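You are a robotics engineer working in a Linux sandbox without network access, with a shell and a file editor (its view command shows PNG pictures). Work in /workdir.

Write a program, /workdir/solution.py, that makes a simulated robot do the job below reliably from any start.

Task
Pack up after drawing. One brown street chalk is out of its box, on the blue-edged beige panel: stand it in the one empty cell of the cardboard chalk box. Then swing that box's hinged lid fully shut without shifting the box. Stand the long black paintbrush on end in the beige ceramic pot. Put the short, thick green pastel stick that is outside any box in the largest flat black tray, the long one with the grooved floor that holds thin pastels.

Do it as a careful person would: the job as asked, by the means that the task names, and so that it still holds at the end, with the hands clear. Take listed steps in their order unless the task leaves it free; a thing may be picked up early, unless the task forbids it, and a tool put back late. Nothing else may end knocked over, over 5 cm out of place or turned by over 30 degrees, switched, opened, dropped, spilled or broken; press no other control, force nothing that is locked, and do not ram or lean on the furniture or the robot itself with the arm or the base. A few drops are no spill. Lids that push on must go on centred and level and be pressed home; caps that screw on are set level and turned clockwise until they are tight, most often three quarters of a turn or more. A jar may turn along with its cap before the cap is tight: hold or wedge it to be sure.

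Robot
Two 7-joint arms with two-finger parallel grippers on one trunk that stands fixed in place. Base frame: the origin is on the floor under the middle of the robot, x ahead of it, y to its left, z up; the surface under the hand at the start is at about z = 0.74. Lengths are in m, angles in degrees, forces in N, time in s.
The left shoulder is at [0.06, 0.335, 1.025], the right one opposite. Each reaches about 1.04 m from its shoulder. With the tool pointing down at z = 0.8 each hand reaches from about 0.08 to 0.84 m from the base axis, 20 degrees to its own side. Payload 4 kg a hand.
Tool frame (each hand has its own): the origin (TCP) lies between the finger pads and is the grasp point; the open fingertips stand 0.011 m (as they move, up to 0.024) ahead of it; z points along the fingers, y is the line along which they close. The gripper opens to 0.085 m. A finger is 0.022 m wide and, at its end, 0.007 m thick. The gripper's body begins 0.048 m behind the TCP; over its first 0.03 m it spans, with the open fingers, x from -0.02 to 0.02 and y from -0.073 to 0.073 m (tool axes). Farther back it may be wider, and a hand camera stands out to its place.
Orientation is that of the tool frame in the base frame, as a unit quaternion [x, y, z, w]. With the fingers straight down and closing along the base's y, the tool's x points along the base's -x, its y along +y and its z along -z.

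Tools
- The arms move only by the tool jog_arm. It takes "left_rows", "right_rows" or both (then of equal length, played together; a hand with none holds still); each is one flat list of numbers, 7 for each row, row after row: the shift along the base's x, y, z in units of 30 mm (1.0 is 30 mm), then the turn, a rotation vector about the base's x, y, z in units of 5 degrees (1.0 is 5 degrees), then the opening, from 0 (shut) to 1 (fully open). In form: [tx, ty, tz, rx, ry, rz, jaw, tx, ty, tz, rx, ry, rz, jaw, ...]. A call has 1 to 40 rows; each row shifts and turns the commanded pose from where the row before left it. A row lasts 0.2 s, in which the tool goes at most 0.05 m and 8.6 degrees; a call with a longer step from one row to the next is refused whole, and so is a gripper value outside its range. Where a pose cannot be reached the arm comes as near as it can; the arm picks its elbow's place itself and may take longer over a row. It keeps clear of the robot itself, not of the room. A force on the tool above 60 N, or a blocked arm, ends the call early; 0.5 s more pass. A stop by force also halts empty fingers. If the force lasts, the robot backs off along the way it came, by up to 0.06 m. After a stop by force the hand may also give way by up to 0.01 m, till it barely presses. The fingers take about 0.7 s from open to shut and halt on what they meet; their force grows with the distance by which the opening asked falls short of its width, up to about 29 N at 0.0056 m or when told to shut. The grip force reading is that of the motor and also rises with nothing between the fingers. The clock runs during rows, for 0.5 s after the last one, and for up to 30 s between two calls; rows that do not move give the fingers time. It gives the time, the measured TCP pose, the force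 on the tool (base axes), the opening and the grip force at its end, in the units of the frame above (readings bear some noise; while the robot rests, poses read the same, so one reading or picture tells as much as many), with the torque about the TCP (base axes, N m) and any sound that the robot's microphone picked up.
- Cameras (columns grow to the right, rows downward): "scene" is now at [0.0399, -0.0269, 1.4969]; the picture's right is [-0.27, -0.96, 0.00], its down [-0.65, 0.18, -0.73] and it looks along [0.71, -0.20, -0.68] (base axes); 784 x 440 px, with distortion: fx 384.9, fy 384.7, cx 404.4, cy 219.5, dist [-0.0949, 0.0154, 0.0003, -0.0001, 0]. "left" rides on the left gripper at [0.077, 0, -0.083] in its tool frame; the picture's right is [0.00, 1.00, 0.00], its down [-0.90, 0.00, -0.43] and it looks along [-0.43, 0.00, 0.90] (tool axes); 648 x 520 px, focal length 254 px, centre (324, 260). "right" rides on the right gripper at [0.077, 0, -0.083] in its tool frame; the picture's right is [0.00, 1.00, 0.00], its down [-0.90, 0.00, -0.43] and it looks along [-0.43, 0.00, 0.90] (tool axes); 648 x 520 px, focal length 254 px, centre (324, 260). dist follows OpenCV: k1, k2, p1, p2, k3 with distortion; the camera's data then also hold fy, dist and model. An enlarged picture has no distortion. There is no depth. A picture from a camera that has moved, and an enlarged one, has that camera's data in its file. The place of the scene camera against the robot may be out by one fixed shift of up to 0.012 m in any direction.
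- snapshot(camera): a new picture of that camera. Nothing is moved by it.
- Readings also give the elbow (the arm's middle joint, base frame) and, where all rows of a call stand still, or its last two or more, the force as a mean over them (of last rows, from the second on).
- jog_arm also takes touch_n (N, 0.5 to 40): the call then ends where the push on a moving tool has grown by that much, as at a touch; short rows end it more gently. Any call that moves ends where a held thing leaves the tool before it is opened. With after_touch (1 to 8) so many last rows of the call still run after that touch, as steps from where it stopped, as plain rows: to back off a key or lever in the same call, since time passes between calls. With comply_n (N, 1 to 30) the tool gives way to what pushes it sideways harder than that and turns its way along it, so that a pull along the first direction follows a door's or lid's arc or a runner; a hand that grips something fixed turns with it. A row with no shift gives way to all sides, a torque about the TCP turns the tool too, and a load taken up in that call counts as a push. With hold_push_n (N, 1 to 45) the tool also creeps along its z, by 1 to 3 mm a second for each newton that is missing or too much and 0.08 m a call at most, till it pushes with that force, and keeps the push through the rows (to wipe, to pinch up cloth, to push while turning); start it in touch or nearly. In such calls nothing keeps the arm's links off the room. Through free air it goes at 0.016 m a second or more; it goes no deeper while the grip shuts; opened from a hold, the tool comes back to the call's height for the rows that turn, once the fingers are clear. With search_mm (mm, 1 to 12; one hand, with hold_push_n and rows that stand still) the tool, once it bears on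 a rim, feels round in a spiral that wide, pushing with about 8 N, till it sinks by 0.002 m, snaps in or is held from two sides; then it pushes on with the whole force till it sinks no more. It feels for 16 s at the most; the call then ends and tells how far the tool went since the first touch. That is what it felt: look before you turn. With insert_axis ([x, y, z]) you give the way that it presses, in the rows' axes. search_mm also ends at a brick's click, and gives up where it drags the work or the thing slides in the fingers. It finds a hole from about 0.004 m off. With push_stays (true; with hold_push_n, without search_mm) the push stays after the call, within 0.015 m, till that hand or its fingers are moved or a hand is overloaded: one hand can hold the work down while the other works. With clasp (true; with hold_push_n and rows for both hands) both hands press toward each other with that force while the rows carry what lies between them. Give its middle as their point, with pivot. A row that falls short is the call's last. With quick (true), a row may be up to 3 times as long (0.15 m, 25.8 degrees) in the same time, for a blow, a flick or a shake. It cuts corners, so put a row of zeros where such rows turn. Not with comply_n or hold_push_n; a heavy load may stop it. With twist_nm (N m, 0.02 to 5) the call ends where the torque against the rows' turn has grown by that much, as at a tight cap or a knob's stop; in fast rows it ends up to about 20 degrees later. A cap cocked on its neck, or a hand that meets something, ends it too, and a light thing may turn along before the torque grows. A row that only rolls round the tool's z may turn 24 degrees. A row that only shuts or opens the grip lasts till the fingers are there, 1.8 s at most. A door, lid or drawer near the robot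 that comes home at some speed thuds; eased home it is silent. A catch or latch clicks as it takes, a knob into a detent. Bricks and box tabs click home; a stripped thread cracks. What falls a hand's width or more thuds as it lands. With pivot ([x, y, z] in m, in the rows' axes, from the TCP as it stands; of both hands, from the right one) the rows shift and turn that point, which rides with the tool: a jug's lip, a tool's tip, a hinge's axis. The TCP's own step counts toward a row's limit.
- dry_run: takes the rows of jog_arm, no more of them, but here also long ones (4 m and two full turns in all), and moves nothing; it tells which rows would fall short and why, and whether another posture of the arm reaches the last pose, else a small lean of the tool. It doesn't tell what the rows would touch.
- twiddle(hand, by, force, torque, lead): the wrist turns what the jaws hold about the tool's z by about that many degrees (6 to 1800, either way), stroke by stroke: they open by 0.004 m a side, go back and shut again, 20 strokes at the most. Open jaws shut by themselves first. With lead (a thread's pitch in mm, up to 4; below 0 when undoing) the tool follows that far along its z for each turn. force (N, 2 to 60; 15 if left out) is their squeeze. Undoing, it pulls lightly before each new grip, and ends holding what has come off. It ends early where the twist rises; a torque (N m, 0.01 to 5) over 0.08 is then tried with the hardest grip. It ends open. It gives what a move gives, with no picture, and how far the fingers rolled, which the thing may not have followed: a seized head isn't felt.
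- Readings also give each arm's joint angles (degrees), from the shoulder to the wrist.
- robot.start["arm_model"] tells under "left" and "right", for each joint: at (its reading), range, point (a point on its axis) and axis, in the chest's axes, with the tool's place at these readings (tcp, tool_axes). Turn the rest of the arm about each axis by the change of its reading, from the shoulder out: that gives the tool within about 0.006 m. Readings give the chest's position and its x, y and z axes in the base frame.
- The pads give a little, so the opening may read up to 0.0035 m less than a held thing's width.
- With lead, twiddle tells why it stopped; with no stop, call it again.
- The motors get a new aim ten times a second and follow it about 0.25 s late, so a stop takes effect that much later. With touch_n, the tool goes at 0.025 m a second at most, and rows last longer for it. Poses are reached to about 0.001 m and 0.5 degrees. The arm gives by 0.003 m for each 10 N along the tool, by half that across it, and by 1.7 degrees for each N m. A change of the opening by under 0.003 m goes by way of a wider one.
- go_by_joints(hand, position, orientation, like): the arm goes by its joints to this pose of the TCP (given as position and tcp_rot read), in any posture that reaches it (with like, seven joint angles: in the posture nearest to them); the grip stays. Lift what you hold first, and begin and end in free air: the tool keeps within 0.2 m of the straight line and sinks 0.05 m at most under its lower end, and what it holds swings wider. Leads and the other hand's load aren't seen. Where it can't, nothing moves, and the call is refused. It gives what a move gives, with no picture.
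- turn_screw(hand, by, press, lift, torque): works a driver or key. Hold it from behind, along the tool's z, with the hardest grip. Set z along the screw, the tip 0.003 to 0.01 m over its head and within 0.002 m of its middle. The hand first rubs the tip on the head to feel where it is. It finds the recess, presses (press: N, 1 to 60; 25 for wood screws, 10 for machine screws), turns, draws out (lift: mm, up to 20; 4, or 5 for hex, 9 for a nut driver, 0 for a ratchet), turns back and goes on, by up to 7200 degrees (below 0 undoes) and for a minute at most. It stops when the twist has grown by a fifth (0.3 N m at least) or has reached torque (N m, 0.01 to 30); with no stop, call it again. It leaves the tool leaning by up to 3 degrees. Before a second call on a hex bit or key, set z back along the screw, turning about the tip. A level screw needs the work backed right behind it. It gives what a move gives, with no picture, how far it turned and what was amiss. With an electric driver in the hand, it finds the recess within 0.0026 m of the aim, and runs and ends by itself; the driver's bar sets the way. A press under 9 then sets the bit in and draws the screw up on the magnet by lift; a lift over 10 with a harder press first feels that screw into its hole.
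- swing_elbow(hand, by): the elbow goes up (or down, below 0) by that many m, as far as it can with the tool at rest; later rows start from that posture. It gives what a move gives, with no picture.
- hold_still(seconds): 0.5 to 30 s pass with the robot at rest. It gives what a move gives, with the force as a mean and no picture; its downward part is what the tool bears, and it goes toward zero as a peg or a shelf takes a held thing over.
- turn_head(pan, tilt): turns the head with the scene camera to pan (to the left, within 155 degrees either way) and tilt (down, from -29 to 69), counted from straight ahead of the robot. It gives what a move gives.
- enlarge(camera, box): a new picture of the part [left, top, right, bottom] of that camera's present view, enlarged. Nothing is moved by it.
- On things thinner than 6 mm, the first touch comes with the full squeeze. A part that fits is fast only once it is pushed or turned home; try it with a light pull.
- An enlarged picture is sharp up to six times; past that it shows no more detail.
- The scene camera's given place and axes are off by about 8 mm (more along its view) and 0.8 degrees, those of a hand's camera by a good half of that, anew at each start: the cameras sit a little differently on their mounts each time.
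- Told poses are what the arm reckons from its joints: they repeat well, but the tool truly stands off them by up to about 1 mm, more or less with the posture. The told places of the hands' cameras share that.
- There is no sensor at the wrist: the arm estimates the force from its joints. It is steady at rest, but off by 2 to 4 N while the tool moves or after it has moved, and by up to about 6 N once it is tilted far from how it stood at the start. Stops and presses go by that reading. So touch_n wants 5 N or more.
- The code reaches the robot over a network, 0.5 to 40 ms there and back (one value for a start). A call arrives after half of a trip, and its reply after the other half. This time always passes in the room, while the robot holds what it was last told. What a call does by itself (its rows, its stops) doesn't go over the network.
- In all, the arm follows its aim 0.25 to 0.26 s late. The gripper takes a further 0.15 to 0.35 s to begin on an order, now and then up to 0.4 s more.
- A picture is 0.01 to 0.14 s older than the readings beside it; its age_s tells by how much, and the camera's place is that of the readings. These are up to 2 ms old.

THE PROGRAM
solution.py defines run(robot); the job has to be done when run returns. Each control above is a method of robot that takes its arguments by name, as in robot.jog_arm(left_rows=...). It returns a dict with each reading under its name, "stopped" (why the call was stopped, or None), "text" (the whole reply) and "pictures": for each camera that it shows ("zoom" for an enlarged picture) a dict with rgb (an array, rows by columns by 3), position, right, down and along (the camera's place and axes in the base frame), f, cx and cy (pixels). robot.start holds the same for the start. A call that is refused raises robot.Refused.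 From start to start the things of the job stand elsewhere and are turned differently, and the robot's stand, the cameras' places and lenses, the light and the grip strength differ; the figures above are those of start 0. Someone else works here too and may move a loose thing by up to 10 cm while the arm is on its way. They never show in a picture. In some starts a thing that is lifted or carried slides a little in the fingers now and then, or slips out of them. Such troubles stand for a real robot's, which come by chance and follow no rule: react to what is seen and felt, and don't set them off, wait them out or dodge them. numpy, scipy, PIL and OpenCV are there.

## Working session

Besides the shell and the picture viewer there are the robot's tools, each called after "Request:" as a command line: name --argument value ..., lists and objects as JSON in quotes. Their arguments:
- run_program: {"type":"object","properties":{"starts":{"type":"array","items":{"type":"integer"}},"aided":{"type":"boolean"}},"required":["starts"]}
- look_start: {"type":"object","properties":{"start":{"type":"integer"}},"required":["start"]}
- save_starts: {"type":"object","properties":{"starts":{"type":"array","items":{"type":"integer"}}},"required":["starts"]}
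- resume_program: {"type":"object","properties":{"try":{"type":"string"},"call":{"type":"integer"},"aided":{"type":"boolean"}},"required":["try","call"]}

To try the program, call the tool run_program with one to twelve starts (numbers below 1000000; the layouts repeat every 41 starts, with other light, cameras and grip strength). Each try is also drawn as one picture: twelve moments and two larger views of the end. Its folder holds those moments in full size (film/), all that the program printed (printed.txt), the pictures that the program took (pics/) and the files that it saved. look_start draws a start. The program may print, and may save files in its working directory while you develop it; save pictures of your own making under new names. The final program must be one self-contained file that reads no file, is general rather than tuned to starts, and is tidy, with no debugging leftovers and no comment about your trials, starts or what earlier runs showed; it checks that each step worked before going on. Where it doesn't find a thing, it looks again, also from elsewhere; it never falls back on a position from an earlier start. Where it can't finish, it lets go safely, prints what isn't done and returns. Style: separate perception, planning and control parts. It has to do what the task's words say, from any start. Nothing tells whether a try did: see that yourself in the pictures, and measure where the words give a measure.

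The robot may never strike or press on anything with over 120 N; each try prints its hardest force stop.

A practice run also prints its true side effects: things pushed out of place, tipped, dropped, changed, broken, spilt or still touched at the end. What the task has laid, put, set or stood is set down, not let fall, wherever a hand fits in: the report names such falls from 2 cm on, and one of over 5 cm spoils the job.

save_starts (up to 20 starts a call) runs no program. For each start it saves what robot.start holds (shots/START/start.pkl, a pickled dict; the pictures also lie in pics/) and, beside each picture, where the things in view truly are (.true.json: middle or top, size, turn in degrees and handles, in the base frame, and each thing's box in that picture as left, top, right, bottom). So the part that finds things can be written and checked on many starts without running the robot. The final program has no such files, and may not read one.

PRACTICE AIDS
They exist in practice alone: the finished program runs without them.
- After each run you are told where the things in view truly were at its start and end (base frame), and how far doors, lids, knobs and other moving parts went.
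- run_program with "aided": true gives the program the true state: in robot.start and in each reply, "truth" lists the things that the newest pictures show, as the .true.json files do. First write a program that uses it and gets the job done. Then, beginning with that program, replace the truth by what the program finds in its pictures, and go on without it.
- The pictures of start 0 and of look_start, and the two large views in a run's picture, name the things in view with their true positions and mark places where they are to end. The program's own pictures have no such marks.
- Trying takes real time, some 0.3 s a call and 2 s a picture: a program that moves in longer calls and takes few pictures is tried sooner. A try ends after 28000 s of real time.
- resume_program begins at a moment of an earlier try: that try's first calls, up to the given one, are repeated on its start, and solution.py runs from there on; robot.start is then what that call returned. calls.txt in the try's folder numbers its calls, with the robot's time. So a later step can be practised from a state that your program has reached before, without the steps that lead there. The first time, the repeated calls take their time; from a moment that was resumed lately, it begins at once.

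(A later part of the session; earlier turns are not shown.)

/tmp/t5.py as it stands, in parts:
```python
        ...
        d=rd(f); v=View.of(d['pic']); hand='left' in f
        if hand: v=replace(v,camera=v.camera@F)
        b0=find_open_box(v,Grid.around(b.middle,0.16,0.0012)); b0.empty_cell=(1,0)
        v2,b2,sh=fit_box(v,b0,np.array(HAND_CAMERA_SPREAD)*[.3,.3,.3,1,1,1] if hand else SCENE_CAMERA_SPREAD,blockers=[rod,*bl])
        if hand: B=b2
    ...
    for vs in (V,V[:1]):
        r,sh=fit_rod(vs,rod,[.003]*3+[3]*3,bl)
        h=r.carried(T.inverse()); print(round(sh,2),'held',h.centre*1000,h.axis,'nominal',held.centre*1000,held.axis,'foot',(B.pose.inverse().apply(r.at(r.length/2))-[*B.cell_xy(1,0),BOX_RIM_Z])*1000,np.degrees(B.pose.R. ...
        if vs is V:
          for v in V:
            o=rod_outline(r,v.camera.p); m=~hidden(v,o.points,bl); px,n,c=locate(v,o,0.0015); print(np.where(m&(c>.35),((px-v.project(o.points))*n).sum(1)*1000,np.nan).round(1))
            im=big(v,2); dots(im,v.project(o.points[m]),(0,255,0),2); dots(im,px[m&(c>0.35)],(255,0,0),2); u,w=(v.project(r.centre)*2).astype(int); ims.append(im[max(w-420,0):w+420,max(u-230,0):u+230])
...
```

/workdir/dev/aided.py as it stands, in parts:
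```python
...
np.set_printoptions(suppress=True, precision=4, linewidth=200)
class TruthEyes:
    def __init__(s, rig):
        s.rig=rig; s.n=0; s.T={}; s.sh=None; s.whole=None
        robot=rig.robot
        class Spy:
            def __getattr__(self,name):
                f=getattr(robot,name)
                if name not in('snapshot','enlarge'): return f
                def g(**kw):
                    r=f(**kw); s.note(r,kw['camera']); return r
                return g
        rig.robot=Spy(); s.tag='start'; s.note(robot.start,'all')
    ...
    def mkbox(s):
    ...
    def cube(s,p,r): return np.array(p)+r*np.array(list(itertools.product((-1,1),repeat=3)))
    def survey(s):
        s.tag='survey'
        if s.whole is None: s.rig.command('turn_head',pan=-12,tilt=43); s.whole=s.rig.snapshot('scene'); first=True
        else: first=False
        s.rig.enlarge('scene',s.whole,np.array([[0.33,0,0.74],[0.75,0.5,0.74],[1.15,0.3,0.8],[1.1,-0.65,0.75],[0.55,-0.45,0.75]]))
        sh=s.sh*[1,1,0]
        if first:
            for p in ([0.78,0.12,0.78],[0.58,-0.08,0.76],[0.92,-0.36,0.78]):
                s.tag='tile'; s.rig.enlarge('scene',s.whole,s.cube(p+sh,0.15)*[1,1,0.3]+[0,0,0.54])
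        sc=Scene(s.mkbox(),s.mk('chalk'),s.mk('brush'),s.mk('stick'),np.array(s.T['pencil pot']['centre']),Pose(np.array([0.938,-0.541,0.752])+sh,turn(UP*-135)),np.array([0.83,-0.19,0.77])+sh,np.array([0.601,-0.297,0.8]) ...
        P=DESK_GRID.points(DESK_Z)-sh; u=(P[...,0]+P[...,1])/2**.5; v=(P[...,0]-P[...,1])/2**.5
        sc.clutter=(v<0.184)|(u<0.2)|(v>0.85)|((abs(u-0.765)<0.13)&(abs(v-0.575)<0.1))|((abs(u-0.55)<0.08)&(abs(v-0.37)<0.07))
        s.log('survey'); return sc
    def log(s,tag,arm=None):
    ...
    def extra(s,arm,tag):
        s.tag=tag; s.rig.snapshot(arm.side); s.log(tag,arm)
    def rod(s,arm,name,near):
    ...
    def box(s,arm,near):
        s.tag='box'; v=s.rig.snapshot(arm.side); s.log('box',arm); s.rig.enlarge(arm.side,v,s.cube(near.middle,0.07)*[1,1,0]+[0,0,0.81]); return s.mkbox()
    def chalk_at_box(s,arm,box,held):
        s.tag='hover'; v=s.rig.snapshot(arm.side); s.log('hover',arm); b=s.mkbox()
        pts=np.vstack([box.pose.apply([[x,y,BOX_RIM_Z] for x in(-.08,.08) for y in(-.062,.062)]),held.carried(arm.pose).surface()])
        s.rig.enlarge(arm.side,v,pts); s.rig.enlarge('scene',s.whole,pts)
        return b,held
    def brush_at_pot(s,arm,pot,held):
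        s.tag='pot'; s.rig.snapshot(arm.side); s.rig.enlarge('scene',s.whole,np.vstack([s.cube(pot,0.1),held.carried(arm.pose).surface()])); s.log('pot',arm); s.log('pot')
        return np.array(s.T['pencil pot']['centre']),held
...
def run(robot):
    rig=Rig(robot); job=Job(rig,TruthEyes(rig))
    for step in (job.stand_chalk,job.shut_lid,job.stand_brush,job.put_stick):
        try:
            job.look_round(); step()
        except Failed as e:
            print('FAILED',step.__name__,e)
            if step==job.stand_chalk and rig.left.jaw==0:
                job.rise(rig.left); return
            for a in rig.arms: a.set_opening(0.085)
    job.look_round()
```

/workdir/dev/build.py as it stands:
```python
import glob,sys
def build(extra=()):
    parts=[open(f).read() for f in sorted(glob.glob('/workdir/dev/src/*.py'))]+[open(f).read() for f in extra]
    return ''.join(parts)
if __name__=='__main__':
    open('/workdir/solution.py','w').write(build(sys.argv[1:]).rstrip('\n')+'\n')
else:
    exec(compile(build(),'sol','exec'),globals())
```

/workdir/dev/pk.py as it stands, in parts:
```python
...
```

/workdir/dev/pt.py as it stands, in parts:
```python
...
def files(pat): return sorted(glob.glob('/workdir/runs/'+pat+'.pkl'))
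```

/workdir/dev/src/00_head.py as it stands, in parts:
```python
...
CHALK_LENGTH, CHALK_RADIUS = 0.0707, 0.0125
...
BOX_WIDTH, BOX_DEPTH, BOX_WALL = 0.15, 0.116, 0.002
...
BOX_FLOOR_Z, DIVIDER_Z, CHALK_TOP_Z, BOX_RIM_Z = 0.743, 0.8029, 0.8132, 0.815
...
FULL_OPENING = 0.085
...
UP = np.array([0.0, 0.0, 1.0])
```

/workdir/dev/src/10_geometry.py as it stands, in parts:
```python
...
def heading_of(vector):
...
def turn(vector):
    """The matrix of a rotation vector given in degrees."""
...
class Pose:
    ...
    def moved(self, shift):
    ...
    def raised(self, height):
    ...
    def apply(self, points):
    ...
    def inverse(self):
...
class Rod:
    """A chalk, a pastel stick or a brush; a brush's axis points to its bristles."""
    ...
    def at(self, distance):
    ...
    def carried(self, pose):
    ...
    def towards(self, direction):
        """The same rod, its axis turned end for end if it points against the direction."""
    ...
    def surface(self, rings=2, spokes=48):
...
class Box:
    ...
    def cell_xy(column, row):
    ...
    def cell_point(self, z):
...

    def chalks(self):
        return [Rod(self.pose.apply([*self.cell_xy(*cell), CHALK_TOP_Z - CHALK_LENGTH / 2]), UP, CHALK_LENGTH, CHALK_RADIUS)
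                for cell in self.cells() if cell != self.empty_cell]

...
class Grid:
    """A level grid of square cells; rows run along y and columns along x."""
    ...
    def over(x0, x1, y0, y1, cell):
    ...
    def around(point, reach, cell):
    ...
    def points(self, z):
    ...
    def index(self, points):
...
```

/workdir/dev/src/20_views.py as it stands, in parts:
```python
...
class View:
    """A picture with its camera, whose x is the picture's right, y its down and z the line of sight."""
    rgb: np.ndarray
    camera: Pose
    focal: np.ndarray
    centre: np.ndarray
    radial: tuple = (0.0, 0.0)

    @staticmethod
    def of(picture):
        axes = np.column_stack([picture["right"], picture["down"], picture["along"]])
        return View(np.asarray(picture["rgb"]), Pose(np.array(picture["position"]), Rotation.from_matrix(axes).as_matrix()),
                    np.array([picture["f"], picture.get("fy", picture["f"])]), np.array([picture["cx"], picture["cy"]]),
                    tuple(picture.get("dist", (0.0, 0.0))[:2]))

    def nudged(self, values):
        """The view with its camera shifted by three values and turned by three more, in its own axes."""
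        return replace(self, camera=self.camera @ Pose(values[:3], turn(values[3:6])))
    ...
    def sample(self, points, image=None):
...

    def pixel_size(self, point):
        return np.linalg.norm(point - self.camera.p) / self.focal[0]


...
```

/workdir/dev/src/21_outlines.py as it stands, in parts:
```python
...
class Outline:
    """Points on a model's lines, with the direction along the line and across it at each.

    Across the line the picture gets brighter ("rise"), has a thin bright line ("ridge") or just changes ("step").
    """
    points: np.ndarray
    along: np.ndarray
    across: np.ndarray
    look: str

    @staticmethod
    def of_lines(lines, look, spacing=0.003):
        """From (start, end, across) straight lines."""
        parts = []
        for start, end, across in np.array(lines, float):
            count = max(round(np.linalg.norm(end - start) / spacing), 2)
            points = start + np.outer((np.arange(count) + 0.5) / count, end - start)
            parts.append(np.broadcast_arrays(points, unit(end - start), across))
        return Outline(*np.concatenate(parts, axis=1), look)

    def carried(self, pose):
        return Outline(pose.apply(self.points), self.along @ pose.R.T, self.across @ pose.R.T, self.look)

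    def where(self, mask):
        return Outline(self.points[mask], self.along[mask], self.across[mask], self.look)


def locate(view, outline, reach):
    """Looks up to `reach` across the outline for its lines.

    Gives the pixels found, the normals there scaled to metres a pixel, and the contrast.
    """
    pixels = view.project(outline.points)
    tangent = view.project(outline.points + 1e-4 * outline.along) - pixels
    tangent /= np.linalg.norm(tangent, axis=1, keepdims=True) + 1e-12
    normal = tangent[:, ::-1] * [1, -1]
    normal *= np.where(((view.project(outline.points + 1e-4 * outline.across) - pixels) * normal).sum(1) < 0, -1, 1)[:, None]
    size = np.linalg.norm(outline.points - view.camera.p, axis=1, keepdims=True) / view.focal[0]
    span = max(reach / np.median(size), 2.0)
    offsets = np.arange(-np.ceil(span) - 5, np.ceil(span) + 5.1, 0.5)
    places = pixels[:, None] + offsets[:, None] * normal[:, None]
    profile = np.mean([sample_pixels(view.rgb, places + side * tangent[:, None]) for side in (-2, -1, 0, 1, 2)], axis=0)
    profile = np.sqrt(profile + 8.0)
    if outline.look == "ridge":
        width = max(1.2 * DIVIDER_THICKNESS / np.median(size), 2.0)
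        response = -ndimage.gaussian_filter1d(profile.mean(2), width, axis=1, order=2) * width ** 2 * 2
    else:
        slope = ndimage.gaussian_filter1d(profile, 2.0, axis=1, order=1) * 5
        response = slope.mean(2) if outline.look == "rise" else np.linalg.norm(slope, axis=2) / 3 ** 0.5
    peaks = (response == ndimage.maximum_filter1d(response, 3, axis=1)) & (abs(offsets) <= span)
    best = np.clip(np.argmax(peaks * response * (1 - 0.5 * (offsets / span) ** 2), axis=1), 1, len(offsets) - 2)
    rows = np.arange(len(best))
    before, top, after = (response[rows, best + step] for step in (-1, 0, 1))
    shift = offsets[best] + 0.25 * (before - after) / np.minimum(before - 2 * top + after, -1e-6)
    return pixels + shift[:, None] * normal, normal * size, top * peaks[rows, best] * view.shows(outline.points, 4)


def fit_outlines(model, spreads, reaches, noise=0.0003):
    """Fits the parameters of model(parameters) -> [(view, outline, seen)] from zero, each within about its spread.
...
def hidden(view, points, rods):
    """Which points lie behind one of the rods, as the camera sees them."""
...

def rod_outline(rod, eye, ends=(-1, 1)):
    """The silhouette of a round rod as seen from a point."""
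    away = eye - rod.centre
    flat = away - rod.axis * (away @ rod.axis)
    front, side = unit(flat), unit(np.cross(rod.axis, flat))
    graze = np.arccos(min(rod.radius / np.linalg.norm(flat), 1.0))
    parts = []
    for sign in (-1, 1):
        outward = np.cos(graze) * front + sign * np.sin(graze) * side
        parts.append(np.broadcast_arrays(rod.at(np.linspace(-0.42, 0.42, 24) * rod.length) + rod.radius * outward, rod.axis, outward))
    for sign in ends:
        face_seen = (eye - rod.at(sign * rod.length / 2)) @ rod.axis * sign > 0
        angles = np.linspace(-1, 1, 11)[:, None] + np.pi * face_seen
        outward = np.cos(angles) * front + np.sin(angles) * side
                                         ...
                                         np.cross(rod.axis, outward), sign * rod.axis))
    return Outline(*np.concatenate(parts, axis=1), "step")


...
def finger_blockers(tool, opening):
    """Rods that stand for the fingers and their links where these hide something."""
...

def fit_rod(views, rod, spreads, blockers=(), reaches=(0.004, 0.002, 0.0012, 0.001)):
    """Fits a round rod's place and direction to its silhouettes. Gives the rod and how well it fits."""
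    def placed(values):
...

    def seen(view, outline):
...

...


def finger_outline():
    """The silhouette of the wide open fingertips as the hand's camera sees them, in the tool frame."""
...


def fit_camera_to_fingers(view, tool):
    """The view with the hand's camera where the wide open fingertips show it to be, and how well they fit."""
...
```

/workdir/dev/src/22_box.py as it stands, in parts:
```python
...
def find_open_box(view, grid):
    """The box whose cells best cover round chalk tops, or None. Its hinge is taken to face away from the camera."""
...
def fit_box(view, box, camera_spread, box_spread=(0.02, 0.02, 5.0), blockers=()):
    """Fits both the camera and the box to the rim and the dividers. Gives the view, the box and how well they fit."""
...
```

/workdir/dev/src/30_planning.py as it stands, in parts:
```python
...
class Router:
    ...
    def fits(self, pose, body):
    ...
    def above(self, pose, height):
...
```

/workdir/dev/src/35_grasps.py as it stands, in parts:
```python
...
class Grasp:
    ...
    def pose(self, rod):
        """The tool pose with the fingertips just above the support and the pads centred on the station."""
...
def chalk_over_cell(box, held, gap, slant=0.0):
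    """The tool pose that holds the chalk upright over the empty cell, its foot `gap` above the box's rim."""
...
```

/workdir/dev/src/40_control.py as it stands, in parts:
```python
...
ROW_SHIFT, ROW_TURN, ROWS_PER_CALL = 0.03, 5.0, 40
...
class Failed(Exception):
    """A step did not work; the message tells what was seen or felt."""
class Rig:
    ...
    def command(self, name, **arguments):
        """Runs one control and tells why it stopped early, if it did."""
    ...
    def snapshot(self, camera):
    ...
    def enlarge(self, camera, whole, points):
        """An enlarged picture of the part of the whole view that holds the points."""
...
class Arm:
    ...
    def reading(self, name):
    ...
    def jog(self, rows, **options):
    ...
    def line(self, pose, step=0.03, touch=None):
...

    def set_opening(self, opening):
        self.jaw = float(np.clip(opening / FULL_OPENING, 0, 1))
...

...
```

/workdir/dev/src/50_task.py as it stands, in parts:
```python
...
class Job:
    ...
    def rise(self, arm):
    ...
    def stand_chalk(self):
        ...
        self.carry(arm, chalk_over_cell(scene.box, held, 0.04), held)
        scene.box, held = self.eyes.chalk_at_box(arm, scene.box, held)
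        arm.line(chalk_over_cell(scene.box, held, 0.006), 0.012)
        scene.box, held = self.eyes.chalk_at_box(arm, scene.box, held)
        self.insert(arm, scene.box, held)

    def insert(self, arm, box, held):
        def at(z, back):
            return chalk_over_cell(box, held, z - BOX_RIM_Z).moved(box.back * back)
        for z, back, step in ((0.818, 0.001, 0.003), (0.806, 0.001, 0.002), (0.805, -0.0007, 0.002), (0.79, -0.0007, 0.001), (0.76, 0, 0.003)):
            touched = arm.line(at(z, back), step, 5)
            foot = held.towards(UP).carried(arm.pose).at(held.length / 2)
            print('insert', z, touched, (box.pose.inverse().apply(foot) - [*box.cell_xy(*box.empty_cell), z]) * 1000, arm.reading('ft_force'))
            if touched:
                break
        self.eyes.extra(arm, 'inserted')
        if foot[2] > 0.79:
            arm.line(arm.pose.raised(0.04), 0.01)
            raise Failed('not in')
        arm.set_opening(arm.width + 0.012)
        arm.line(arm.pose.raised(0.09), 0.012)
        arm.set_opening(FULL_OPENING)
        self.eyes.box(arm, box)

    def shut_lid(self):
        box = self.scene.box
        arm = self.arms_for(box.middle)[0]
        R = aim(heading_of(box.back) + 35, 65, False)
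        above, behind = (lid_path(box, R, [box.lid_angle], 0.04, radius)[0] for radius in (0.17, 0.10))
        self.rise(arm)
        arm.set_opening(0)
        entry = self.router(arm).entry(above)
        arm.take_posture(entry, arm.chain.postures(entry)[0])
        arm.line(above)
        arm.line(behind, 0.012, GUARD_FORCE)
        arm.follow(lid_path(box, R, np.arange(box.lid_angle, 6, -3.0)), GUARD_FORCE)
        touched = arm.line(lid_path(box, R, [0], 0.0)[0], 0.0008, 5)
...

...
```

View /tmp/m.png

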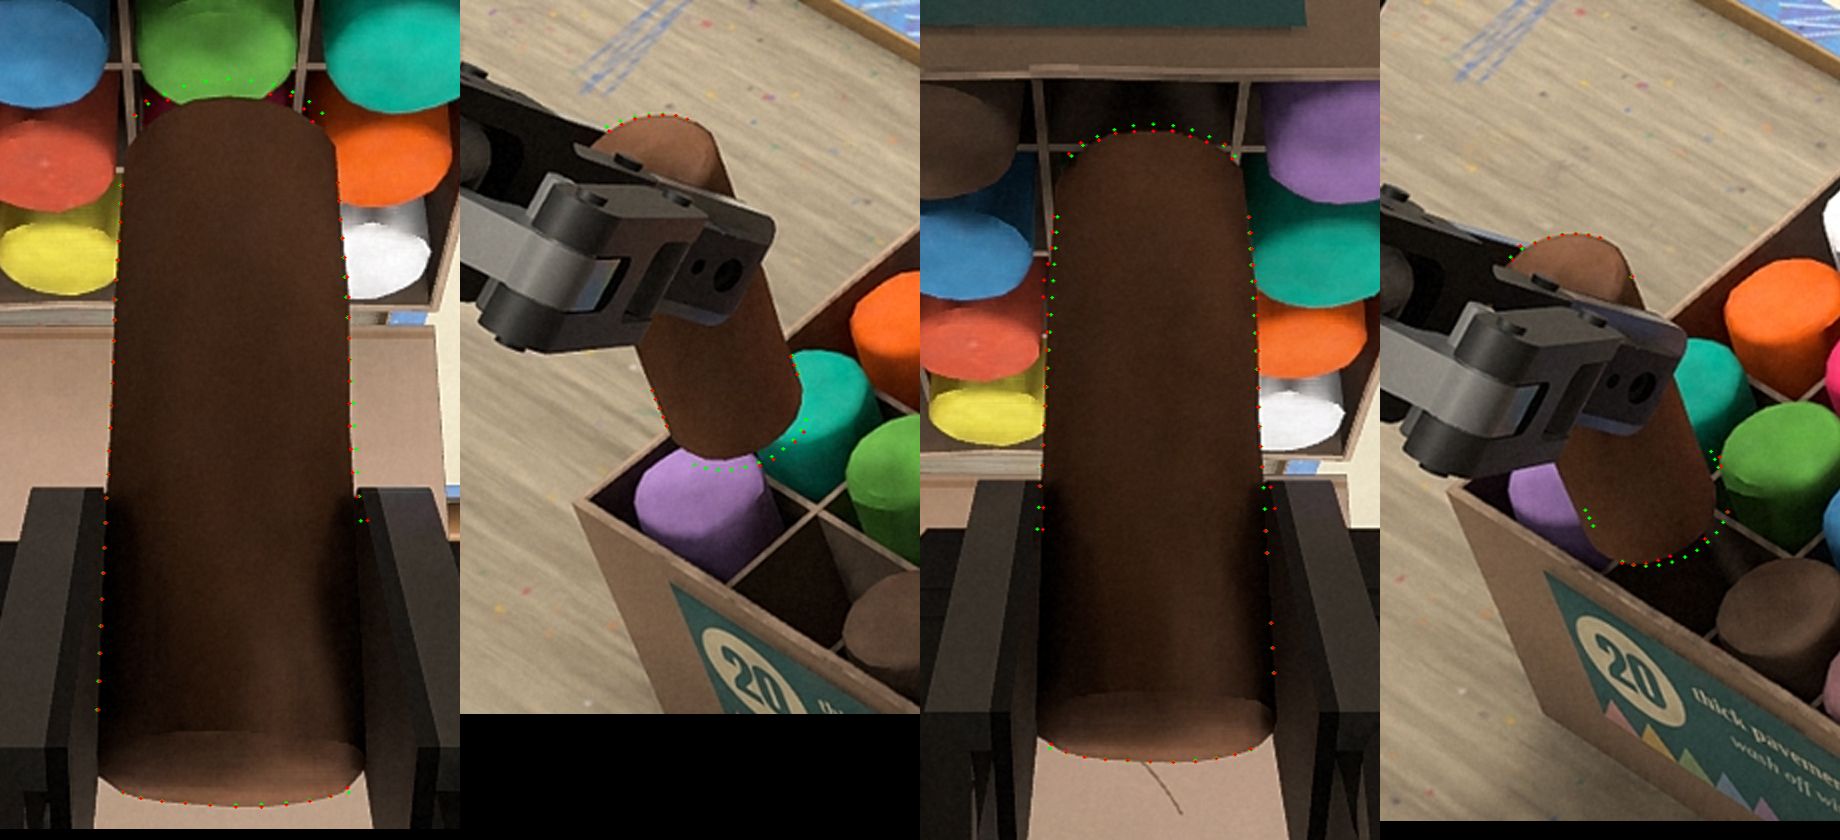

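```bash
cd /workdir/dev; python3 - <<'E'
p='src/20_views.py'; s=open(p).read()
s=s.replace('''    radial: tuple = (0.0, 0.0)

''','''    radial: tuple = (0.0, 0.0)
    desk: np.ndarray = None     # the bare desk's colour in this camera

''')
s=s.replace('''    def pixel_size(self''','''    def tones(self, colours):
        """Lightness, redness and blueness of colours, as logarithms against those of the desk."""
        red, green, blue = np.moveaxis(np.log((colours + 3.0) / (self.desk + 3.0)), -1, 0)
        return (red + green + blue) / 3, red - green, blue - green

    def pixel_size(self''')
s+='''def chalk_brown(light, red, blue):
    return (red > 0.2) & (red < 0.75) & (blue < 0.08) & (blue > -0.55) & (light < 0.2)


'''
open(p,'w').write(s)
p='src/21_outlines.py'; s=open(p).read()
s=s.replace('''    Across the line the picture gets brighter ("rise"), has a thin bright line ("ridge") or just changes ("step").
''','''    Across the line the picture gets brighter ("rise"), has a thin bright line ("ridge") or just changes ("step").
    If there is a `paint`, the tones before the line have to pass that test.
''')
s=s.replace('''    look: str

''','''    look: str
    paint: object = None

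''')
s=s.replace('''        return Outline(pose.apply(self.points), self.along @ pose.R.T, self.across @ pose.R.T, self.look)

    def where(self, mask):
        return Outline(self.points[mask], self.along[mask], self.across[mask], self.look)
''','''        return replace(self, points=pose.apply(self.points), along=self.along @ pose.R.T, across=self.across @ pose.R.T)
''')
s=s.replace('''    profile = np.mean([sample''','''    colours = np.mean([sample''').replace("profile = np.sqrt(profile + 8.0)","profile = np.sqrt(colours + 8.0)")
s=s.replace('''    best = np.clip(np.argmax(peaks''','''    if outline.paint:
        painted = outline.paint(*view.tones(colours))
        peaks &= np.roll(painted, 5, axis=1) & np.roll(painted, 9, axis=1)
    best = np.clip(np.argmax(peaks''')
s=s.replace("def rod_outline(rod, eye, ends=(-1, 1)):","def rod_outline(rod, eye, paint):").replace("    for sign in ends:\n        face_seen","    for sign in (-1, 1):\n        face_seen")
s=s.replace('''return Outline(*np.concatenate(parts, axis=1), "step")''','''return Outline(*np.concatenate(parts, axis=1), "step", paint)''')
s=s.replace("np.linspace(-0.42, 0.42, 24)","np.linspace(-0.45, 0.45, 36)")
a=s.index("def fit_rod("); b=s.index("def finger_outline")
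s=s[:a]+'''def fit_rod(views, rod, paint, spreads, reaches=(0.004, 0.002, 0.0012, 0.001)):
    """Fits a round rod's place, direction, length and radius to its silhouettes. Gives the rod and how well it fits."""
    def placed(values):
        return Rod(rod.centre + values[:3], turn(values[3:6]) @ rod.axis, rod.length + values[6], rod.radius + values[7])

    def model(values):
        return [(view, rod_outline(placed(values), view.camera.p, paint), all_seen) for view in views]

    values, share = fit_outlines(model, spreads, reaches)
    return placed(values), share


'''+s[b:]
open(p,'w').write(s)
s=open('/tmp/t5.py').read()
s=s.replace("        if hand: v=replace(v,camera=v.camera@F)\n","        if hand: v=replace(v,camera=v.camera@F)\n        v.desk=DL if hand else DS\n")
s=s.replace("ims=[]\n","ims=[]\nG=Grid.over(.6,.9,.28,.33,.005).points(.74); DL=np.median(v.sample(Grid.over(.45,.55,0.05,.2,.005).points(.74)),(0,1)); DS=np.median(View.of(rd(files('011*/04_*')[0])['pic']).sample(G),(0,1)); print(DL,DS)\n")
s=s.replace("fit_rod(vs,rod,[.003]*3+[3]*3,bl)","fit_rod(vs,rod,chalk_brown,[.003]*3+[3]*3+[0.003,0.0003])").replace("rod_outline(r,v.camera.p); m=~hidden(v,o.points,bl)","rod_outline(r,v.camera.p,chalk_brown); m=np.ones(len(o.points),bool)").replace("'nominal',held.centre*1000,held.axis,","round(r.length,4),round(r.radius,5),")
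open('/tmp/t5.py','w').write(s)
E
python3 /tmp/t5.py
```

```text
[131. 115.  94.] [179. 160. 133.]
0.9588014981273408
0.9777777777777777
0.71 held [ 9.8727  0.3591 32.1275] [0.5694 0.0174 0.8218] 0.0681 0.01243 foot [-0.8423 -1.0863 43.0622] [-1.3507  0.1538]
[-0.8  nan  nan  nan  nan  nan  nan  nan  nan  nan  nan  nan  nan  nan -0.2 -0.2 -0.2 -0.2 -0.2 -0.2 -0.1 -0.1 -0.  -0.   0.   0.1  0.1  0.2  0.2  0.1  0.1  0.2  0.1  0.2  0.1  0.1 -0.   0.   0.1
  0.1  0.   0.1  0.   0.  -0.  -0.  -0.1  1.4  1.1  0.8 -0.1 -0.1 -0.1 -0.2 -0.2 -0.1 -0.   0.   0.1  0.1  0.2  0.3  0.3  0.3  0.3  0.2  0.  -0.  -0.1 -0.2 -0.2 -0.2 -0.1  0.   0.1  0.2  0.2  0.2
  0.1  0.1  0.1 -0.  -0.4  0.1 -0.   0.1  0.2  0.2  0.2  0.2  0.1  0.1  0.  -0. ]
[ 0.   0.   0.1  0.   0.1  0.1  nan  nan  nan  nan  nan  nan  nan  nan  nan  nan  nan  nan  0.4  0.4  0.4  0.3  0.2  0.2  0.1  0.  -0.  -0.1 -0.1 -0.2  0.7  0.  -0.1 -0.1 -0.1 -0.1  nan  nan  nan
  nan  nan  nan  nan  nan  nan  nan  nan  nan  nan  nan  nan  nan  nan  nan  nan  nan  nan  nan  nan  0.   0.   0.1  0.1  0.1  0.  -0.  -0.   0.  -0.  -0.1 -0.1 -0.1  nan  nan  nan  0.4 -0.5 -0.4
 -0.3 -0.3 -0.3 -0.4 -0.3 -0.4 -0.3 -0.3 -0.3 -0.1 -0.1 -0.2 -0.1 -0.1 -0.3 -0.4]
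0.85 held [ 8.8184  0.4362 33.9335] [0.5792 0.0122 0.8151] 0.0694 0.01255 foot [-0.7698  0.4011 41.5206] [-1.0485 -0.5252]
0.9435897435897436
0.948
0.66 held [10.2343 -0.1084 32.3098] [0.5563 0.0129 0.8309] 0.0681 0.01254 foot [-1.4636 -1.2028  8.5296] [-0.7766  1.3239]
[-1.1  nan  nan  nan  nan  nan  nan  nan  nan  nan  nan -0.7 -0.6 -0.1 -0.3 -0.3 -0.2 -0.2 -0.2 -0.2 -0.1 -0.   0.   0.   0.   0.2  0.2  0.3  0.9  0.9  0.4  0.2  0.2  0.2  0.2  0.3  nan -0.8  0.1
  nan  0.   0.1  0.1  0.   0.1 -0.1 -0.1 -0.   1.   0.7 -0.  -0.  -0.2 -0.1 -0.2 -0.2 -0.1  0.   0.1  0.1  0.2  0.2  0.2  0.3  0.4  0.2  0.1  0.   0.1 -0.  -0.1 -0.3 -0.1  0.   0.1  0.3  0.2  0.1
  0.1  0.1  0.1 -0.1 -0.5 -0.7  0.3  0.2  0.4  0.1  0.   0.2  0.   0.   0.2 -0.2]
[ 0.1  0.   0.   0.   0.   0.   nan  nan  nan  nan  nan  nan  nan  nan  nan  nan  nan  nan  nan  0.3  0.2  0.2  0.1  0.1  0.  -0.  -0.1  0.1  0.1  0.   0.   0.   0.   0.  -0.1 -0.2  nan  nan  nan
  nan  nan  nan  nan  nan  nan  nan  nan  nan  nan  nan  nan  nan  nan  nan  nan  nan  nan  nan  nan  0.1  0.   0.1  0.1  0.   0.   0.  -0.  -0.  -0.  -0.1 -0.  -0.   nan  nan  1.2 -0.7 -0.1 -0.2
 -0.2 -0.2 -0.2 -0.3 -0.2 -0.4 -0.4 -0.2 -0.2 -0.3 -0.2 -0.2 -0.1  0.   0.8 -0.3]
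0.79 held [ 9.1948 -0.0157 33.6314] [0.5807 0.0044 0.8141] 0.069 0.01262 foot [-1.2767 -0.6044  7.5912] [-0.2782 -0.3722]
```

View /tmp/m.png

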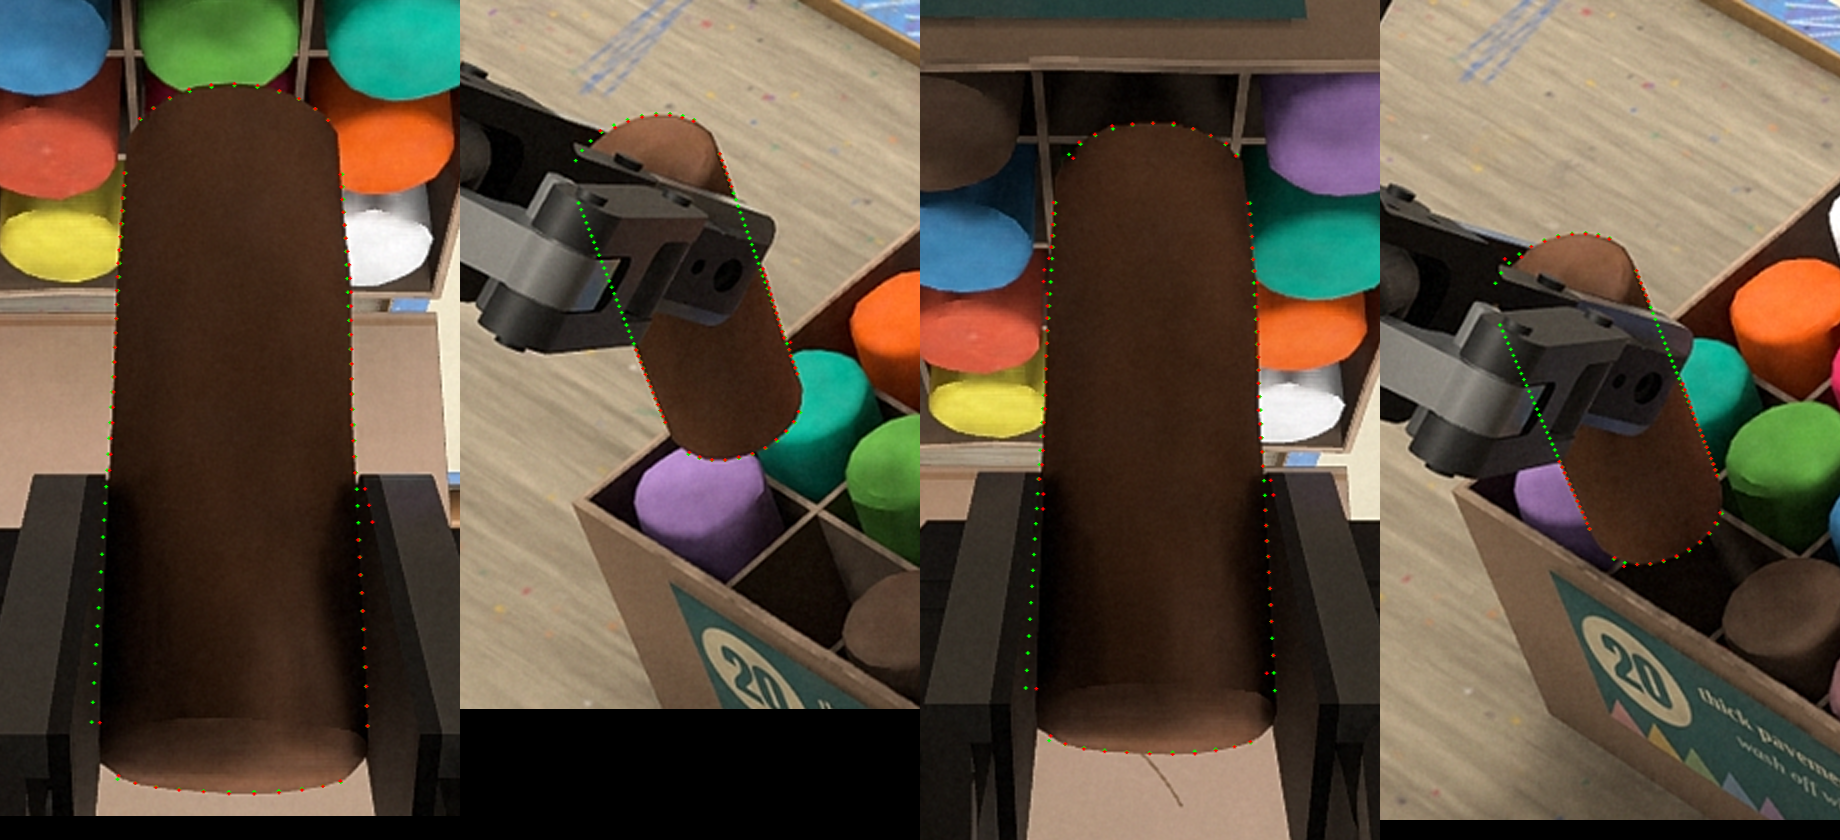

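```bash
cd /workdir/dev; cat > src/45_eyes.py <<'E'
class Eyes:
    """Takes pictures, keeps what is known of each camera's errors, and has the pictures read."""

    def __init__(self, rig):
        self.rig = rig
        self.whole = {name: View.of(picture) for name, picture in rig.readings["pictures"].items()}
        self.mounts = {arm.side: arm.pose.inverse() @ self.whole[arm.side].camera for arm in rig.arms}
        self.fixes = {name: Pose(np.zeros(3), np.eye(3)) for name in self.whole}
        self.calibration = dict.fromkeys(self.mounts, 0.0)
        self.desk = {}

    def corrected(self, name, view):
        return replace(view, camera=view.camera @ self.fixes[name], desk=self.desk.get(name))

    def scene_view(self, points):
        return self.corrected("scene", self.rig.enlarge("scene", self.corrected("scene", self.whole["scene"]), points))

    def hand_view(self, arm, points=None):
        """A picture from a hand, enlarged if points are given; wide open fingers in it help to place its camera."""
        if points is not None:
            whole = replace(self.whole[arm.side], camera=arm.pose @ self.mounts[arm.side])
            return self.corrected(arm.side, self.rig.enlarge(arm.side, self.corrected(arm.side, whole), points))
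        view = self.rig.snapshot(arm.side)
        if arm.width > FULL_OPENING - 0.001:
            fitted, share = fit_camera_to_fingers(view, arm.pose)
            if share > max(self.calibration[arm.side], 0.6):
                self.calibration[arm.side], self.fixes[arm.side] = share, view.camera.inverse() @ fitted.camera
        return self.corrected(arm.side, view)

    def chalk_at_box(self, arm, box, held):
        """Measures the held chalk against the box from the hand and from the head. Gives the box and the held chalk."""
        tool = arm.pose
        chalk = replace(held.carried(tool), length=CHALK_LENGTH - 0.0025)
        points = np.vstack([box.corners(0.008), chalk.surface()])
        blockers = [chalk, *finger_blockers(tool, arm.width)]
        near, box, share = fit_box(self.hand_view(arm, points), box, [0.001] * 3 + [0.3] * 3, blockers=blockers)
        far = self.scene_view(points)
        rough = find_open_box(far, Grid.around(box.middle, 0.12, 0.0012))
        far, seen, share2 = fit_box(far, replace(box, pose=rough.pose), SCENE_CAMERA_SPREAD, blockers=blockers)
        far = replace(far, camera=box.pose @ seen.pose.inverse() @ far.camera)
        chalk, share3 = fit_rod([near, far], chalk, chalk_brown, [0.003] * 3 + [3] * 3 + [0.0005, 0.0002])
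        held = replace(chalk.carried(tool.inverse()), length=CHALK_LENGTH, radius=CHALK_RADIUS)
        print('hover', np.round([share, share2, share3], 2), held.centre * 1000, held.axis, box.cell_point(0), heading_of(box.back).round(2))
        return box, held


E
python3 - <<'E'
p='src/10_geometry.py'; s=open(p).read()
s=s.replace('''    def chalks(self):''','''    def corners(self, margin=0.0):
        x, y = BOX_WIDTH / 2 + margin, BOX_DEPTH / 2 + margin
        return self.pose.apply([[-x, -y, BOX_RIM_Z], [x, -y, BOX_RIM_Z], [x, y, BOX_RIM_Z], [-x, y, BOX_RIM_Z]])

    def chalks(self):''')
open(p,'w').write(s)
p='src/40_control.py'; s=open(p).read()
s=s.replace('''    def set_opening(self''','''    def settle(self, pose, slack=0.0004, tries=4):
        """Edges the tool sideways until it stands within `slack` of the pose, as seen from above."""
        for _ in range(tries):
            miss = (pose.p - self.pose.p) * [1, 1, 0]
            if np.linalg.norm(miss) <= slack:
                break
            self.jog([[*0.7 * miss / ROW_SHIFT, 0, 0, 0]])

    def set_opening(self''')
open(p,'w').write(s)
p='src/50_task.py'; s=open(p).read()
a=s.index("    def insert("); b=s.index("    def shut_lid")
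s=s[:a]+'''    def insert(self, arm, box, held):
        def foot():
            return box.pose.inverse().apply(held.towards(UP).carried(arm.pose).at(held.length / 2)) - [*box.cell_xy(*box.empty_cell), 0]

        def over(x, y):
            return arm.pose.moved(box.pose.R @ ([x, y, 0] - foot() * [1, 1, 0]))

        def sink(z, step):
            touched = arm.line(arm.pose.raised(z - foot()[2]), step, 5)
            print('  sink', z, touched, (foot() * 1000).round(1), arm.reading('ft_force'))
            return touched
        arm.line(chalk_over_cell(box, held, 0.004), 0.004)
        arm.settle(over(0, 0.0008)); print('  settled', (foot() * 1000).round(1))
        sink(0.807, 0.0012)
        for x, y in ((0, -0.3), (0, -1.3), (1.2, -0.3), (-1.2, -0.3), (0, 0.8)):
            arm.settle(over(x / 1000, y / 1000)); print('  settled', (foot() * 1000).round(1))
            if not sink(0.794, 0.0008):
                break
            arm.line(arm.pose.raised(0.005), 0.002)
        else:
            arm.line(arm.pose.raised(0.04), 0.01)
            raise Failed('not in')
        sink(0.755, 0.002)
        self.eyes.extra(arm, 'inserted')
        arm.set_opening(arm.width + 0.012)
        arm.line(arm.pose.raised(0.09), 0.012)
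        arm.set_opening(FULL_OPENING)
        self.eyes.box(arm, box)

'''+s[b:]
s=s.replace('''        scene.box, held = self.eyes.chalk_at_box(arm, scene.box, held)
        arm.line(chalk_over_cell(scene.box, held, 0.006), 0.012)
        scene.box, held = self.eyes.chalk_at_box(arm, scene.box, held)
''','''        scene.box, held = self.eyes.chalk_at_box(arm, scene.box, held)
        arm.line(chalk_over_cell(scene.box, held, 0.010), 0.012)
        scene.box, held = self.eyes.chalk_at_box(arm, scene.box, held)
''')
open(p,'w').write(s)

p='aided.py'; s=open(p).read()
s=s.replace("class TruthEyes:","class TruthEyes(Eyes):").replace("        s.rig=rig; s.n=0; s.T={}; s.sh=None; s.whole=None","        Eyes.__init__(s,rig); s.n=0; s.T={}; s.sh=None; s.first=True")
s=s.replace("""        if s.whole is None: s.rig.command('turn_head',pan=-12,tilt=43); s.whole=s.rig.snapshot('scene'); first=True
        else: first=False
        s.rig.enlarge('scene',s.whole,np.array(""","""        first=s.first; s.first=False
        if first: s.rig.command('turn_head',pan=-12,tilt=43); s.whole['scene']=s.rig.snapshot('scene')
        v=s.scene_view(np.array(""")
s=s.replace("s.rig.enlarge('scene',s.whole,","s.scene_view(")
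s=s.replace("        sh=s.sh*[1,1,0]\n","        sh=s.sh*[1,1,0]; s.desk['scene']=np.median(v.sample(Grid.over(.68,.85,.28,.36,.004).points(.74)+sh),(0,1))\n")
s=s.replace("s.tag=tag; s.rig.snapshot(arm.side);","s.tag=tag; s.hand_view(arm);")
s=s.replace("v=s.rig.snapshot(arm.side); s.log('box',arm); s.rig.enlarge(arm.side,v,s.cube(near.middle,0.07)*[1,1,0]+[0,0,0.81]); return s.mkbox()",
 "v=s.hand_view(arm); s.log('box',arm); s.hand_view(arm,near.corners(0.02))\n        if arm.side not in s.desk: s.desk[arm.side]=np.median(v.sample(near.pose.apply(Grid.over(-.2,.2,-.14,-.08,.004).points(.74))),(0,1))\n        return s.mkbox()")
a=s.index("    def chalk_at_box"); b=s.index("    def brush_at_pot")
s=s[:a]+'''    def chalk_at_box(s,arm,box,held):
        s.tag='hover'; r=Eyes.chalk_at_box(s,arm,box,held); s.log('hover',arm); return r
'''+s[b:]
s=s.replace("""            if step==job.stand_chalk and rig.left.jaw==0:
                job.rise(rig.left); return
""","""            if step==job.stand_chalk and rig.left.jaw==0 and rig.left.width>0.01:
                job.rise(rig.left); return
""")
open(p,'w').write(s)
E
python3 build.py aided.py
```

```text
(no output)
```

Request:
run_program --starts '[0]' --aided true

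```text
start 0: the program ran to its end; ended at 270 s after 127 calls; force stops 0; side effects: none; picture: runs/012_start0/film.png
truly, at the start (base frame, m): street chalk middle [0.969, 0.212, 0.761], turned -135.0 degrees; empty cell of the chalk box top [0.641, 0.178, 0.743], turned -135.0 degrees; chalk box lid middle [0.7, 0.078, 0.875], turned to 101.0 degrees (shut 0.0, open 112.0); bristle brush middle [0.677, -0.121, 0.746], turned -127.0 degrees; pencil pot middle [0.945, -0.206, 0.788], turned 56.0 degrees; soft half stick middle [0.479, -0.095, 0.747], turned -171.0 degrees; slotted pastel tray top [0.938, -0.541, 0.752], turned -135.0 degrees; electric pencil sharpener middle [0.601, -0.297, 0.801], turned -135.0 degrees; shavings tray middle [0.592, -0.288, 0.765], turned -135.0 degrees; street chalk middle [0.579, 0.116, 0.778], turned -149.0 degrees; street chalk middle [0.6, 0.136, 0.778], turned -149.0 degrees; street chalk middle [0.599, 0.096, 0.778], turned -149.0 degrees; street chalk middle [0.621, 0.157, 0.778], turned -149.0 degrees; street chalk middle [0.62, 0.116, 0.778], turned -149.0 degrees; street chalk middle [0.641, 0.137, 0.778], turned -149.0 degrees
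truly, at the end (base frame, m): empty cell of the chalk box top [0.642, 0.178, 0.743], turned -135.0 degrees; chalk box lid middle [0.649, 0.129, 0.816], turned to -0.0 degrees (shut 0.0, open 112.0); bristle brush middle [0.977, -0.203, 0.839], turned 9.0 degrees; pencil pot middle [0.949, -0.206, 0.788], turned 58.0 degrees; soft half stick middle [0.822, -0.423, 0.758], turned -45.0 degrees; slotted pastel tray top [0.938, -0.541, 0.752], turned -135.0 degrees
truly, parts that move: chalk box lid turns from 0 (shut) to 112 (open) degrees: 101 at the start, -0 to 101 on the way, -0 at the end; fixative spray trigger turns from 0 (shut) to 20 (open) degrees: -0 at the start, -0 to -0 on the way, -0 at the end
; stick [0.479, -0.095, 0.747] y-171.0 t0; pot [0.945, -0.206, 0.788] y56.0 t0 
plan brush Grasp(skew=180, dip=90, camera_up=False, station=0.0, cost=1.25) [ 33.  50.  47.  40. 145. -99.  49.] [ 0.9509 -0.2052  0.9664]
[181] rod_brush brush [0.677, -0.121, 0.746] y-127.0 t0 tool[  0.9  -0.2 140.6] w0.0376
[182] rod_brush brush [0.677, -0.121, 0.746] y-127.0 t0 tool[-0.  -0.4 54.8] w0.0376
[184] at_brush brush [0.677, -0.121, 0.746] y-127.0 t0 tool[-0.2  0.3 18.8] w0.0376
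[188] lifted_brush brush [0.678, -0.121, 0.797] y-127.0 t1 tool[-0.2  0.2 18.1] w0.0116
[199] pot brush [0.967, -0.203, 0.963] y7.0 t68 tool[ 3.   0.9 14.7] w0.0112
[199] pot chalk [0.641, 0.178, 0.778] y-90.0 t90; brush [0.967, -0.203, 0.963] y7.0 t68; stick [0.479, -0.095, 0.747] y-171.0 t0; pot [0.945, -0.206, 0.788] y56.0 t0 
brush down False 0.7398949090024787 [0.1 2.7 1.3]
[208] pot brush [0.967, -0.203, 0.848] y7.0 t68 tool[ 2.4  0.3 15.2]; pot [0.945, -0.206, 0.788] y56.0 t0 tool[-61.5  -0.   16.6] w0.0112
[208] pot chalk [0.641, 0.178, 0.778] y-90.0 t90; brush [0.967, -0.203, 0.848] y7.0 t68; stick [0.479, -0.095, 0.747] y-171.0 t0; pot [0.945, -0.206, 0.788] y56.0 t0 
[214] pot brush [0.977, -0.203, 0.839] y9.0 t57 tool[  0.6   2.  107.7]; pot [0.949, -0.206, 0.788] y58.0 t0 tool[-57.2   0.9 100.3] w0.0396
[214] pot chalk [0.641, 0.178, 0.778] y-90.0 t90; brush [0.977, -0.203, 0.839] y9.0 t57; stick [0.479, -0.095, 0.747] y-171.0 t0; pot [0.949, -0.206, 0.788] y58.0 t0 
[224] survey chalk [0.641, 0.178, 0.778] y-90.0 t90; brush [0.977, -0.203, 0.839] y9.0 t57; stick [0.479, -0.095, 0.747] y-171.0 t0; pot [0.949, -0.206, 0.788] y58.0 t0 
plan stick Grasp(skew=0, dip=70, camera_up=True, station=0.0, cost=0.0) [ 11.  45. -37.  54.  14. 105. 148.] [ 0.8172 -0.4222  0.78  ]
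[239] rod_stick stick [0.479, -0.095, 0.747] y-171.0 t0 tool[-43.7   0.6 134. ] w0.0396
[240] rod_stick stick [0.479, -0.095, 0.747] y-171.0 t0 tool[-15.7   0.   54.5] w0.0396
[243] at_stick stick [0.479, -0.095, 0.747] y-171.0 t0 tool[-3.8 -0.2 20.9] w0.0396
[256] over_tray stick [0.819, -0.424, 0.848] y-45.0 t1 tool[-4.3 -0.1 21.6] w0.0139
[257] over_rest stick [0.819, -0.425, 0.788] y-45.0 t1 tool[-4.7  0.7 21.7] w0.0139
set down True [ 0.0005 -0.0002  0.0016]
[264] in_tray stick [0.822, -0.423, 0.758] y-45.0 t34 tool[-18.   -2.9  61.4] w0.0281
[270] survey chalk [0.641, 0.178, 0.778] y-90.0 t90; brush [0.977, -0.203, 0.839] y9.0 t57; stick [0.822, -0.423, 0.758] y-45.0 t34; pot [0.949, -0.206, 0.788] y58.0 t0
```

```bash
cd /workdir; cat runs/012*/printed.txt | cut -c1-200 | head -32
```

```text
[17] survey chalk [0.969, 0.212, 0.761] y-135.0 t0; brush [0.677, -0.121, 0.746] y-127.0 t0; stick [0.479, -0.095, 0.747] y-171.0 t0; pot [0.945, -0.206, 0.788] y56.0 t0 
[28] box  w0.0851
plan chalk Grasp(skew=90, dip=28, camera_up=True, station=0.0, cost=1.6025) [ -3.  62.  11.  37. -71.  55.  80.] [0.8488 0.3312 0.759 ]
[45] rod_chalk chalk [0.969, 0.212, 0.761] y-135.0 t0 tool[-109.9  -11.1   70.4] w0.0851
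[47] rod_chalk chalk [0.969, 0.212, 0.761] y-135.0 t0 tool[-31.2  -4.7  21.1] w0.0851
[50] at_chalk chalk [0.969, 0.212, 0.761] y-135.0 t0 tool[-7.1  1.3  6.7] w0.0851
[55] over_rest chalk [0.851, 0.33, 0.781] y-135.0 t0 tool[-6.  -0.4  6.1] w0.0709
set down True [ 0.0003 -0.0002  0.0017]
[62] rod_chalk chalk [0.852, 0.329, 0.752] y-134.0 t0 tool[-40.8  -0.7  26.3] w0.0851
plan chalk Grasp(skew=180, dip=35.0, camera_up=True, station=0.0245, cost=0.0) [ 28.  51.  21.  56.  40.  54. -82.] [0.6329 0.1863 0.9239]
[78] rod_chalk chalk [0.852, 0.329, 0.752] y-134.0 t0 tool[-90.5  -0.6 104.2] w0.0512
[79] rod_chalk chalk [0.852, 0.329, 0.752] y-134.0 t0 tool[-18.3  -0.3  53.6] w0.0512
[81] at_chalk chalk [0.852, 0.329, 0.752] y-134.0 t0 tool[10.   0.3 34.9] w0.0512
[84] lifted chalk [0.852, 0.331, 0.792] y-135.0 t0 tool[10.1 -0.9 35.6] w0.0251
hover [0.96 0.98 0.72] [ 9.2248 -0.1226 33.2579] [-0.5704 -0.0209 -0.8211] [0.641  0.1771 0.    ] -45.42
[90] hover chalk [0.641, 0.178, 0.89] y-138.0 t90 tool[11.   0.2 34.4] w0.0251
hover [0.93 0.91 0.71] [ 9.8681 -0.2305 32.4647] [-0.5648 -0.0271 -0.8248] [0.6408 0.1773 0.    ] -45.41
[92] hover chalk [0.641, 0.178, 0.858] y-48.0 t90 tool[11.   0.6 34.7] w0.0251
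  settled [ -0.4   1.  818.9]
  sink 0.807 False [  0.8   1.2 807. ] [ 2.  -0.6 -0.6]
  settled [ -0.   -0.5 807. ]
  sink 0.794 False [ -0.2  -0.2 793.5] [1.5 0.6 0.9]
  sink 0.755 True [ -0.1   0.3 766.3] [ 1.9  0.5 -0.1]
[107] inserted chalk [0.642, 0.178, 0.799] y-15.0 t89 tool[11.3  1.2 34.6] w0.0251
[113] box chalk [0.641, 0.178, 0.778] y-86.0 t90 tool[ 74.    4.5 125.4] w0.0851
[122] survey chalk [0.641, 0.178, 0.778] y-86.0 t90; brush [0.677, -0.121, 0.746] y-127.0 t0; stick [0.479, -0.095, 0.747] y-171.0 t0; pot [0.945, -0.206, 0.788] y56.0 t0 
lid True [0.6096 0.1572 0.8444] False
[155] lid  w0.0
[164] survey chalk [0.641, 0.178, 0.778] y-90.0 t90; brush [0.677, -0.121, 0.746] y-127.0 t0; stick [0.479, -0.095, 0.747] y-171.0 t0; pot [0.945, -0.206, 0.788] y56.0 t0 
plan brush Grasp(skew=180, dip=90, camera_up=False, station=0.0, cost=1.25) [ 33.  50.  47.  40. 145. -99.  49.] [ 0.9509 -0.2052  0.9664]
[181] rod_brush brush [0.677, -0.121, 0.746] y-127.0 t0 tool[  0.9  -0.2 140.6] w0.0376
[182] rod_brush brush [0.677, -0.121, 0.746] y-127.0 t0 tool[-0.  -0.4 54.8] w0.0376
```

```bash
cd /workdir; ls runs/012_start0/*.pkl | xargs -n1 basename | tr '\n' ' '; python3 dev/pk.py 3 640 runs/012_start0/*rod_brush* runs/012_start0/*lifted_brush* runs/012_start0/*pot*Z.pkl runs/012_start0/*pot_right*
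```

```text
00_start_scene.pkl 01_start_right.pkl 02_start_left.pkl 03_survey_scene.pkl 04_survey_sceneZ.pkl 05_tile_sceneZ.pkl 06_tile_sceneZ.pkl 07_tile_sceneZ.pkl 08_box_left.pkl 09_box_leftZ.pkl 10_rod_chalk_left.pkl 11_rod_chalk_left.pkl 12_at_chalk_left.pkl 13_over_rest_left.pkl 14_rod_chalk_left.pkl 15_rod_chalk_left.pkl 16_rod_chalk_left.pkl 17_at_chalk_left.pkl 18_lifted_left.pkl 19_hover_leftZ.pkl 20_hover_sceneZ.pkl 21_hover_leftZ.pkl 22_hover_sceneZ.pkl 23_inserted_left.pkl 24_box_left.pkl 25_box_leftZ.pkl 26_survey_sceneZ.pkl 27_lid_left.pkl 28_survey_sceneZ.pkl 29_rod_brush_right.pkl 30_rod_brush_right.pkl 31_at_brush_right.pkl 32_lifted_brush_right.pkl 33_pot_right.pkl 34_pot_sceneZ.pkl 35_pot_right.pkl 36_pot_sceneZ.pkl 37_pot_right.pkl 38_pot_sceneZ.pkl 39_survey_sceneZ.pkl 40_rod_stick_right.pkl 41_rod_stick_right.pkl 42_at_stick_right.pkl 43_over_tray_right.pkl 44_over_rest_right.pkl 45_in_tray_right.pkl 46_survey_sceneZ.pkl 
```

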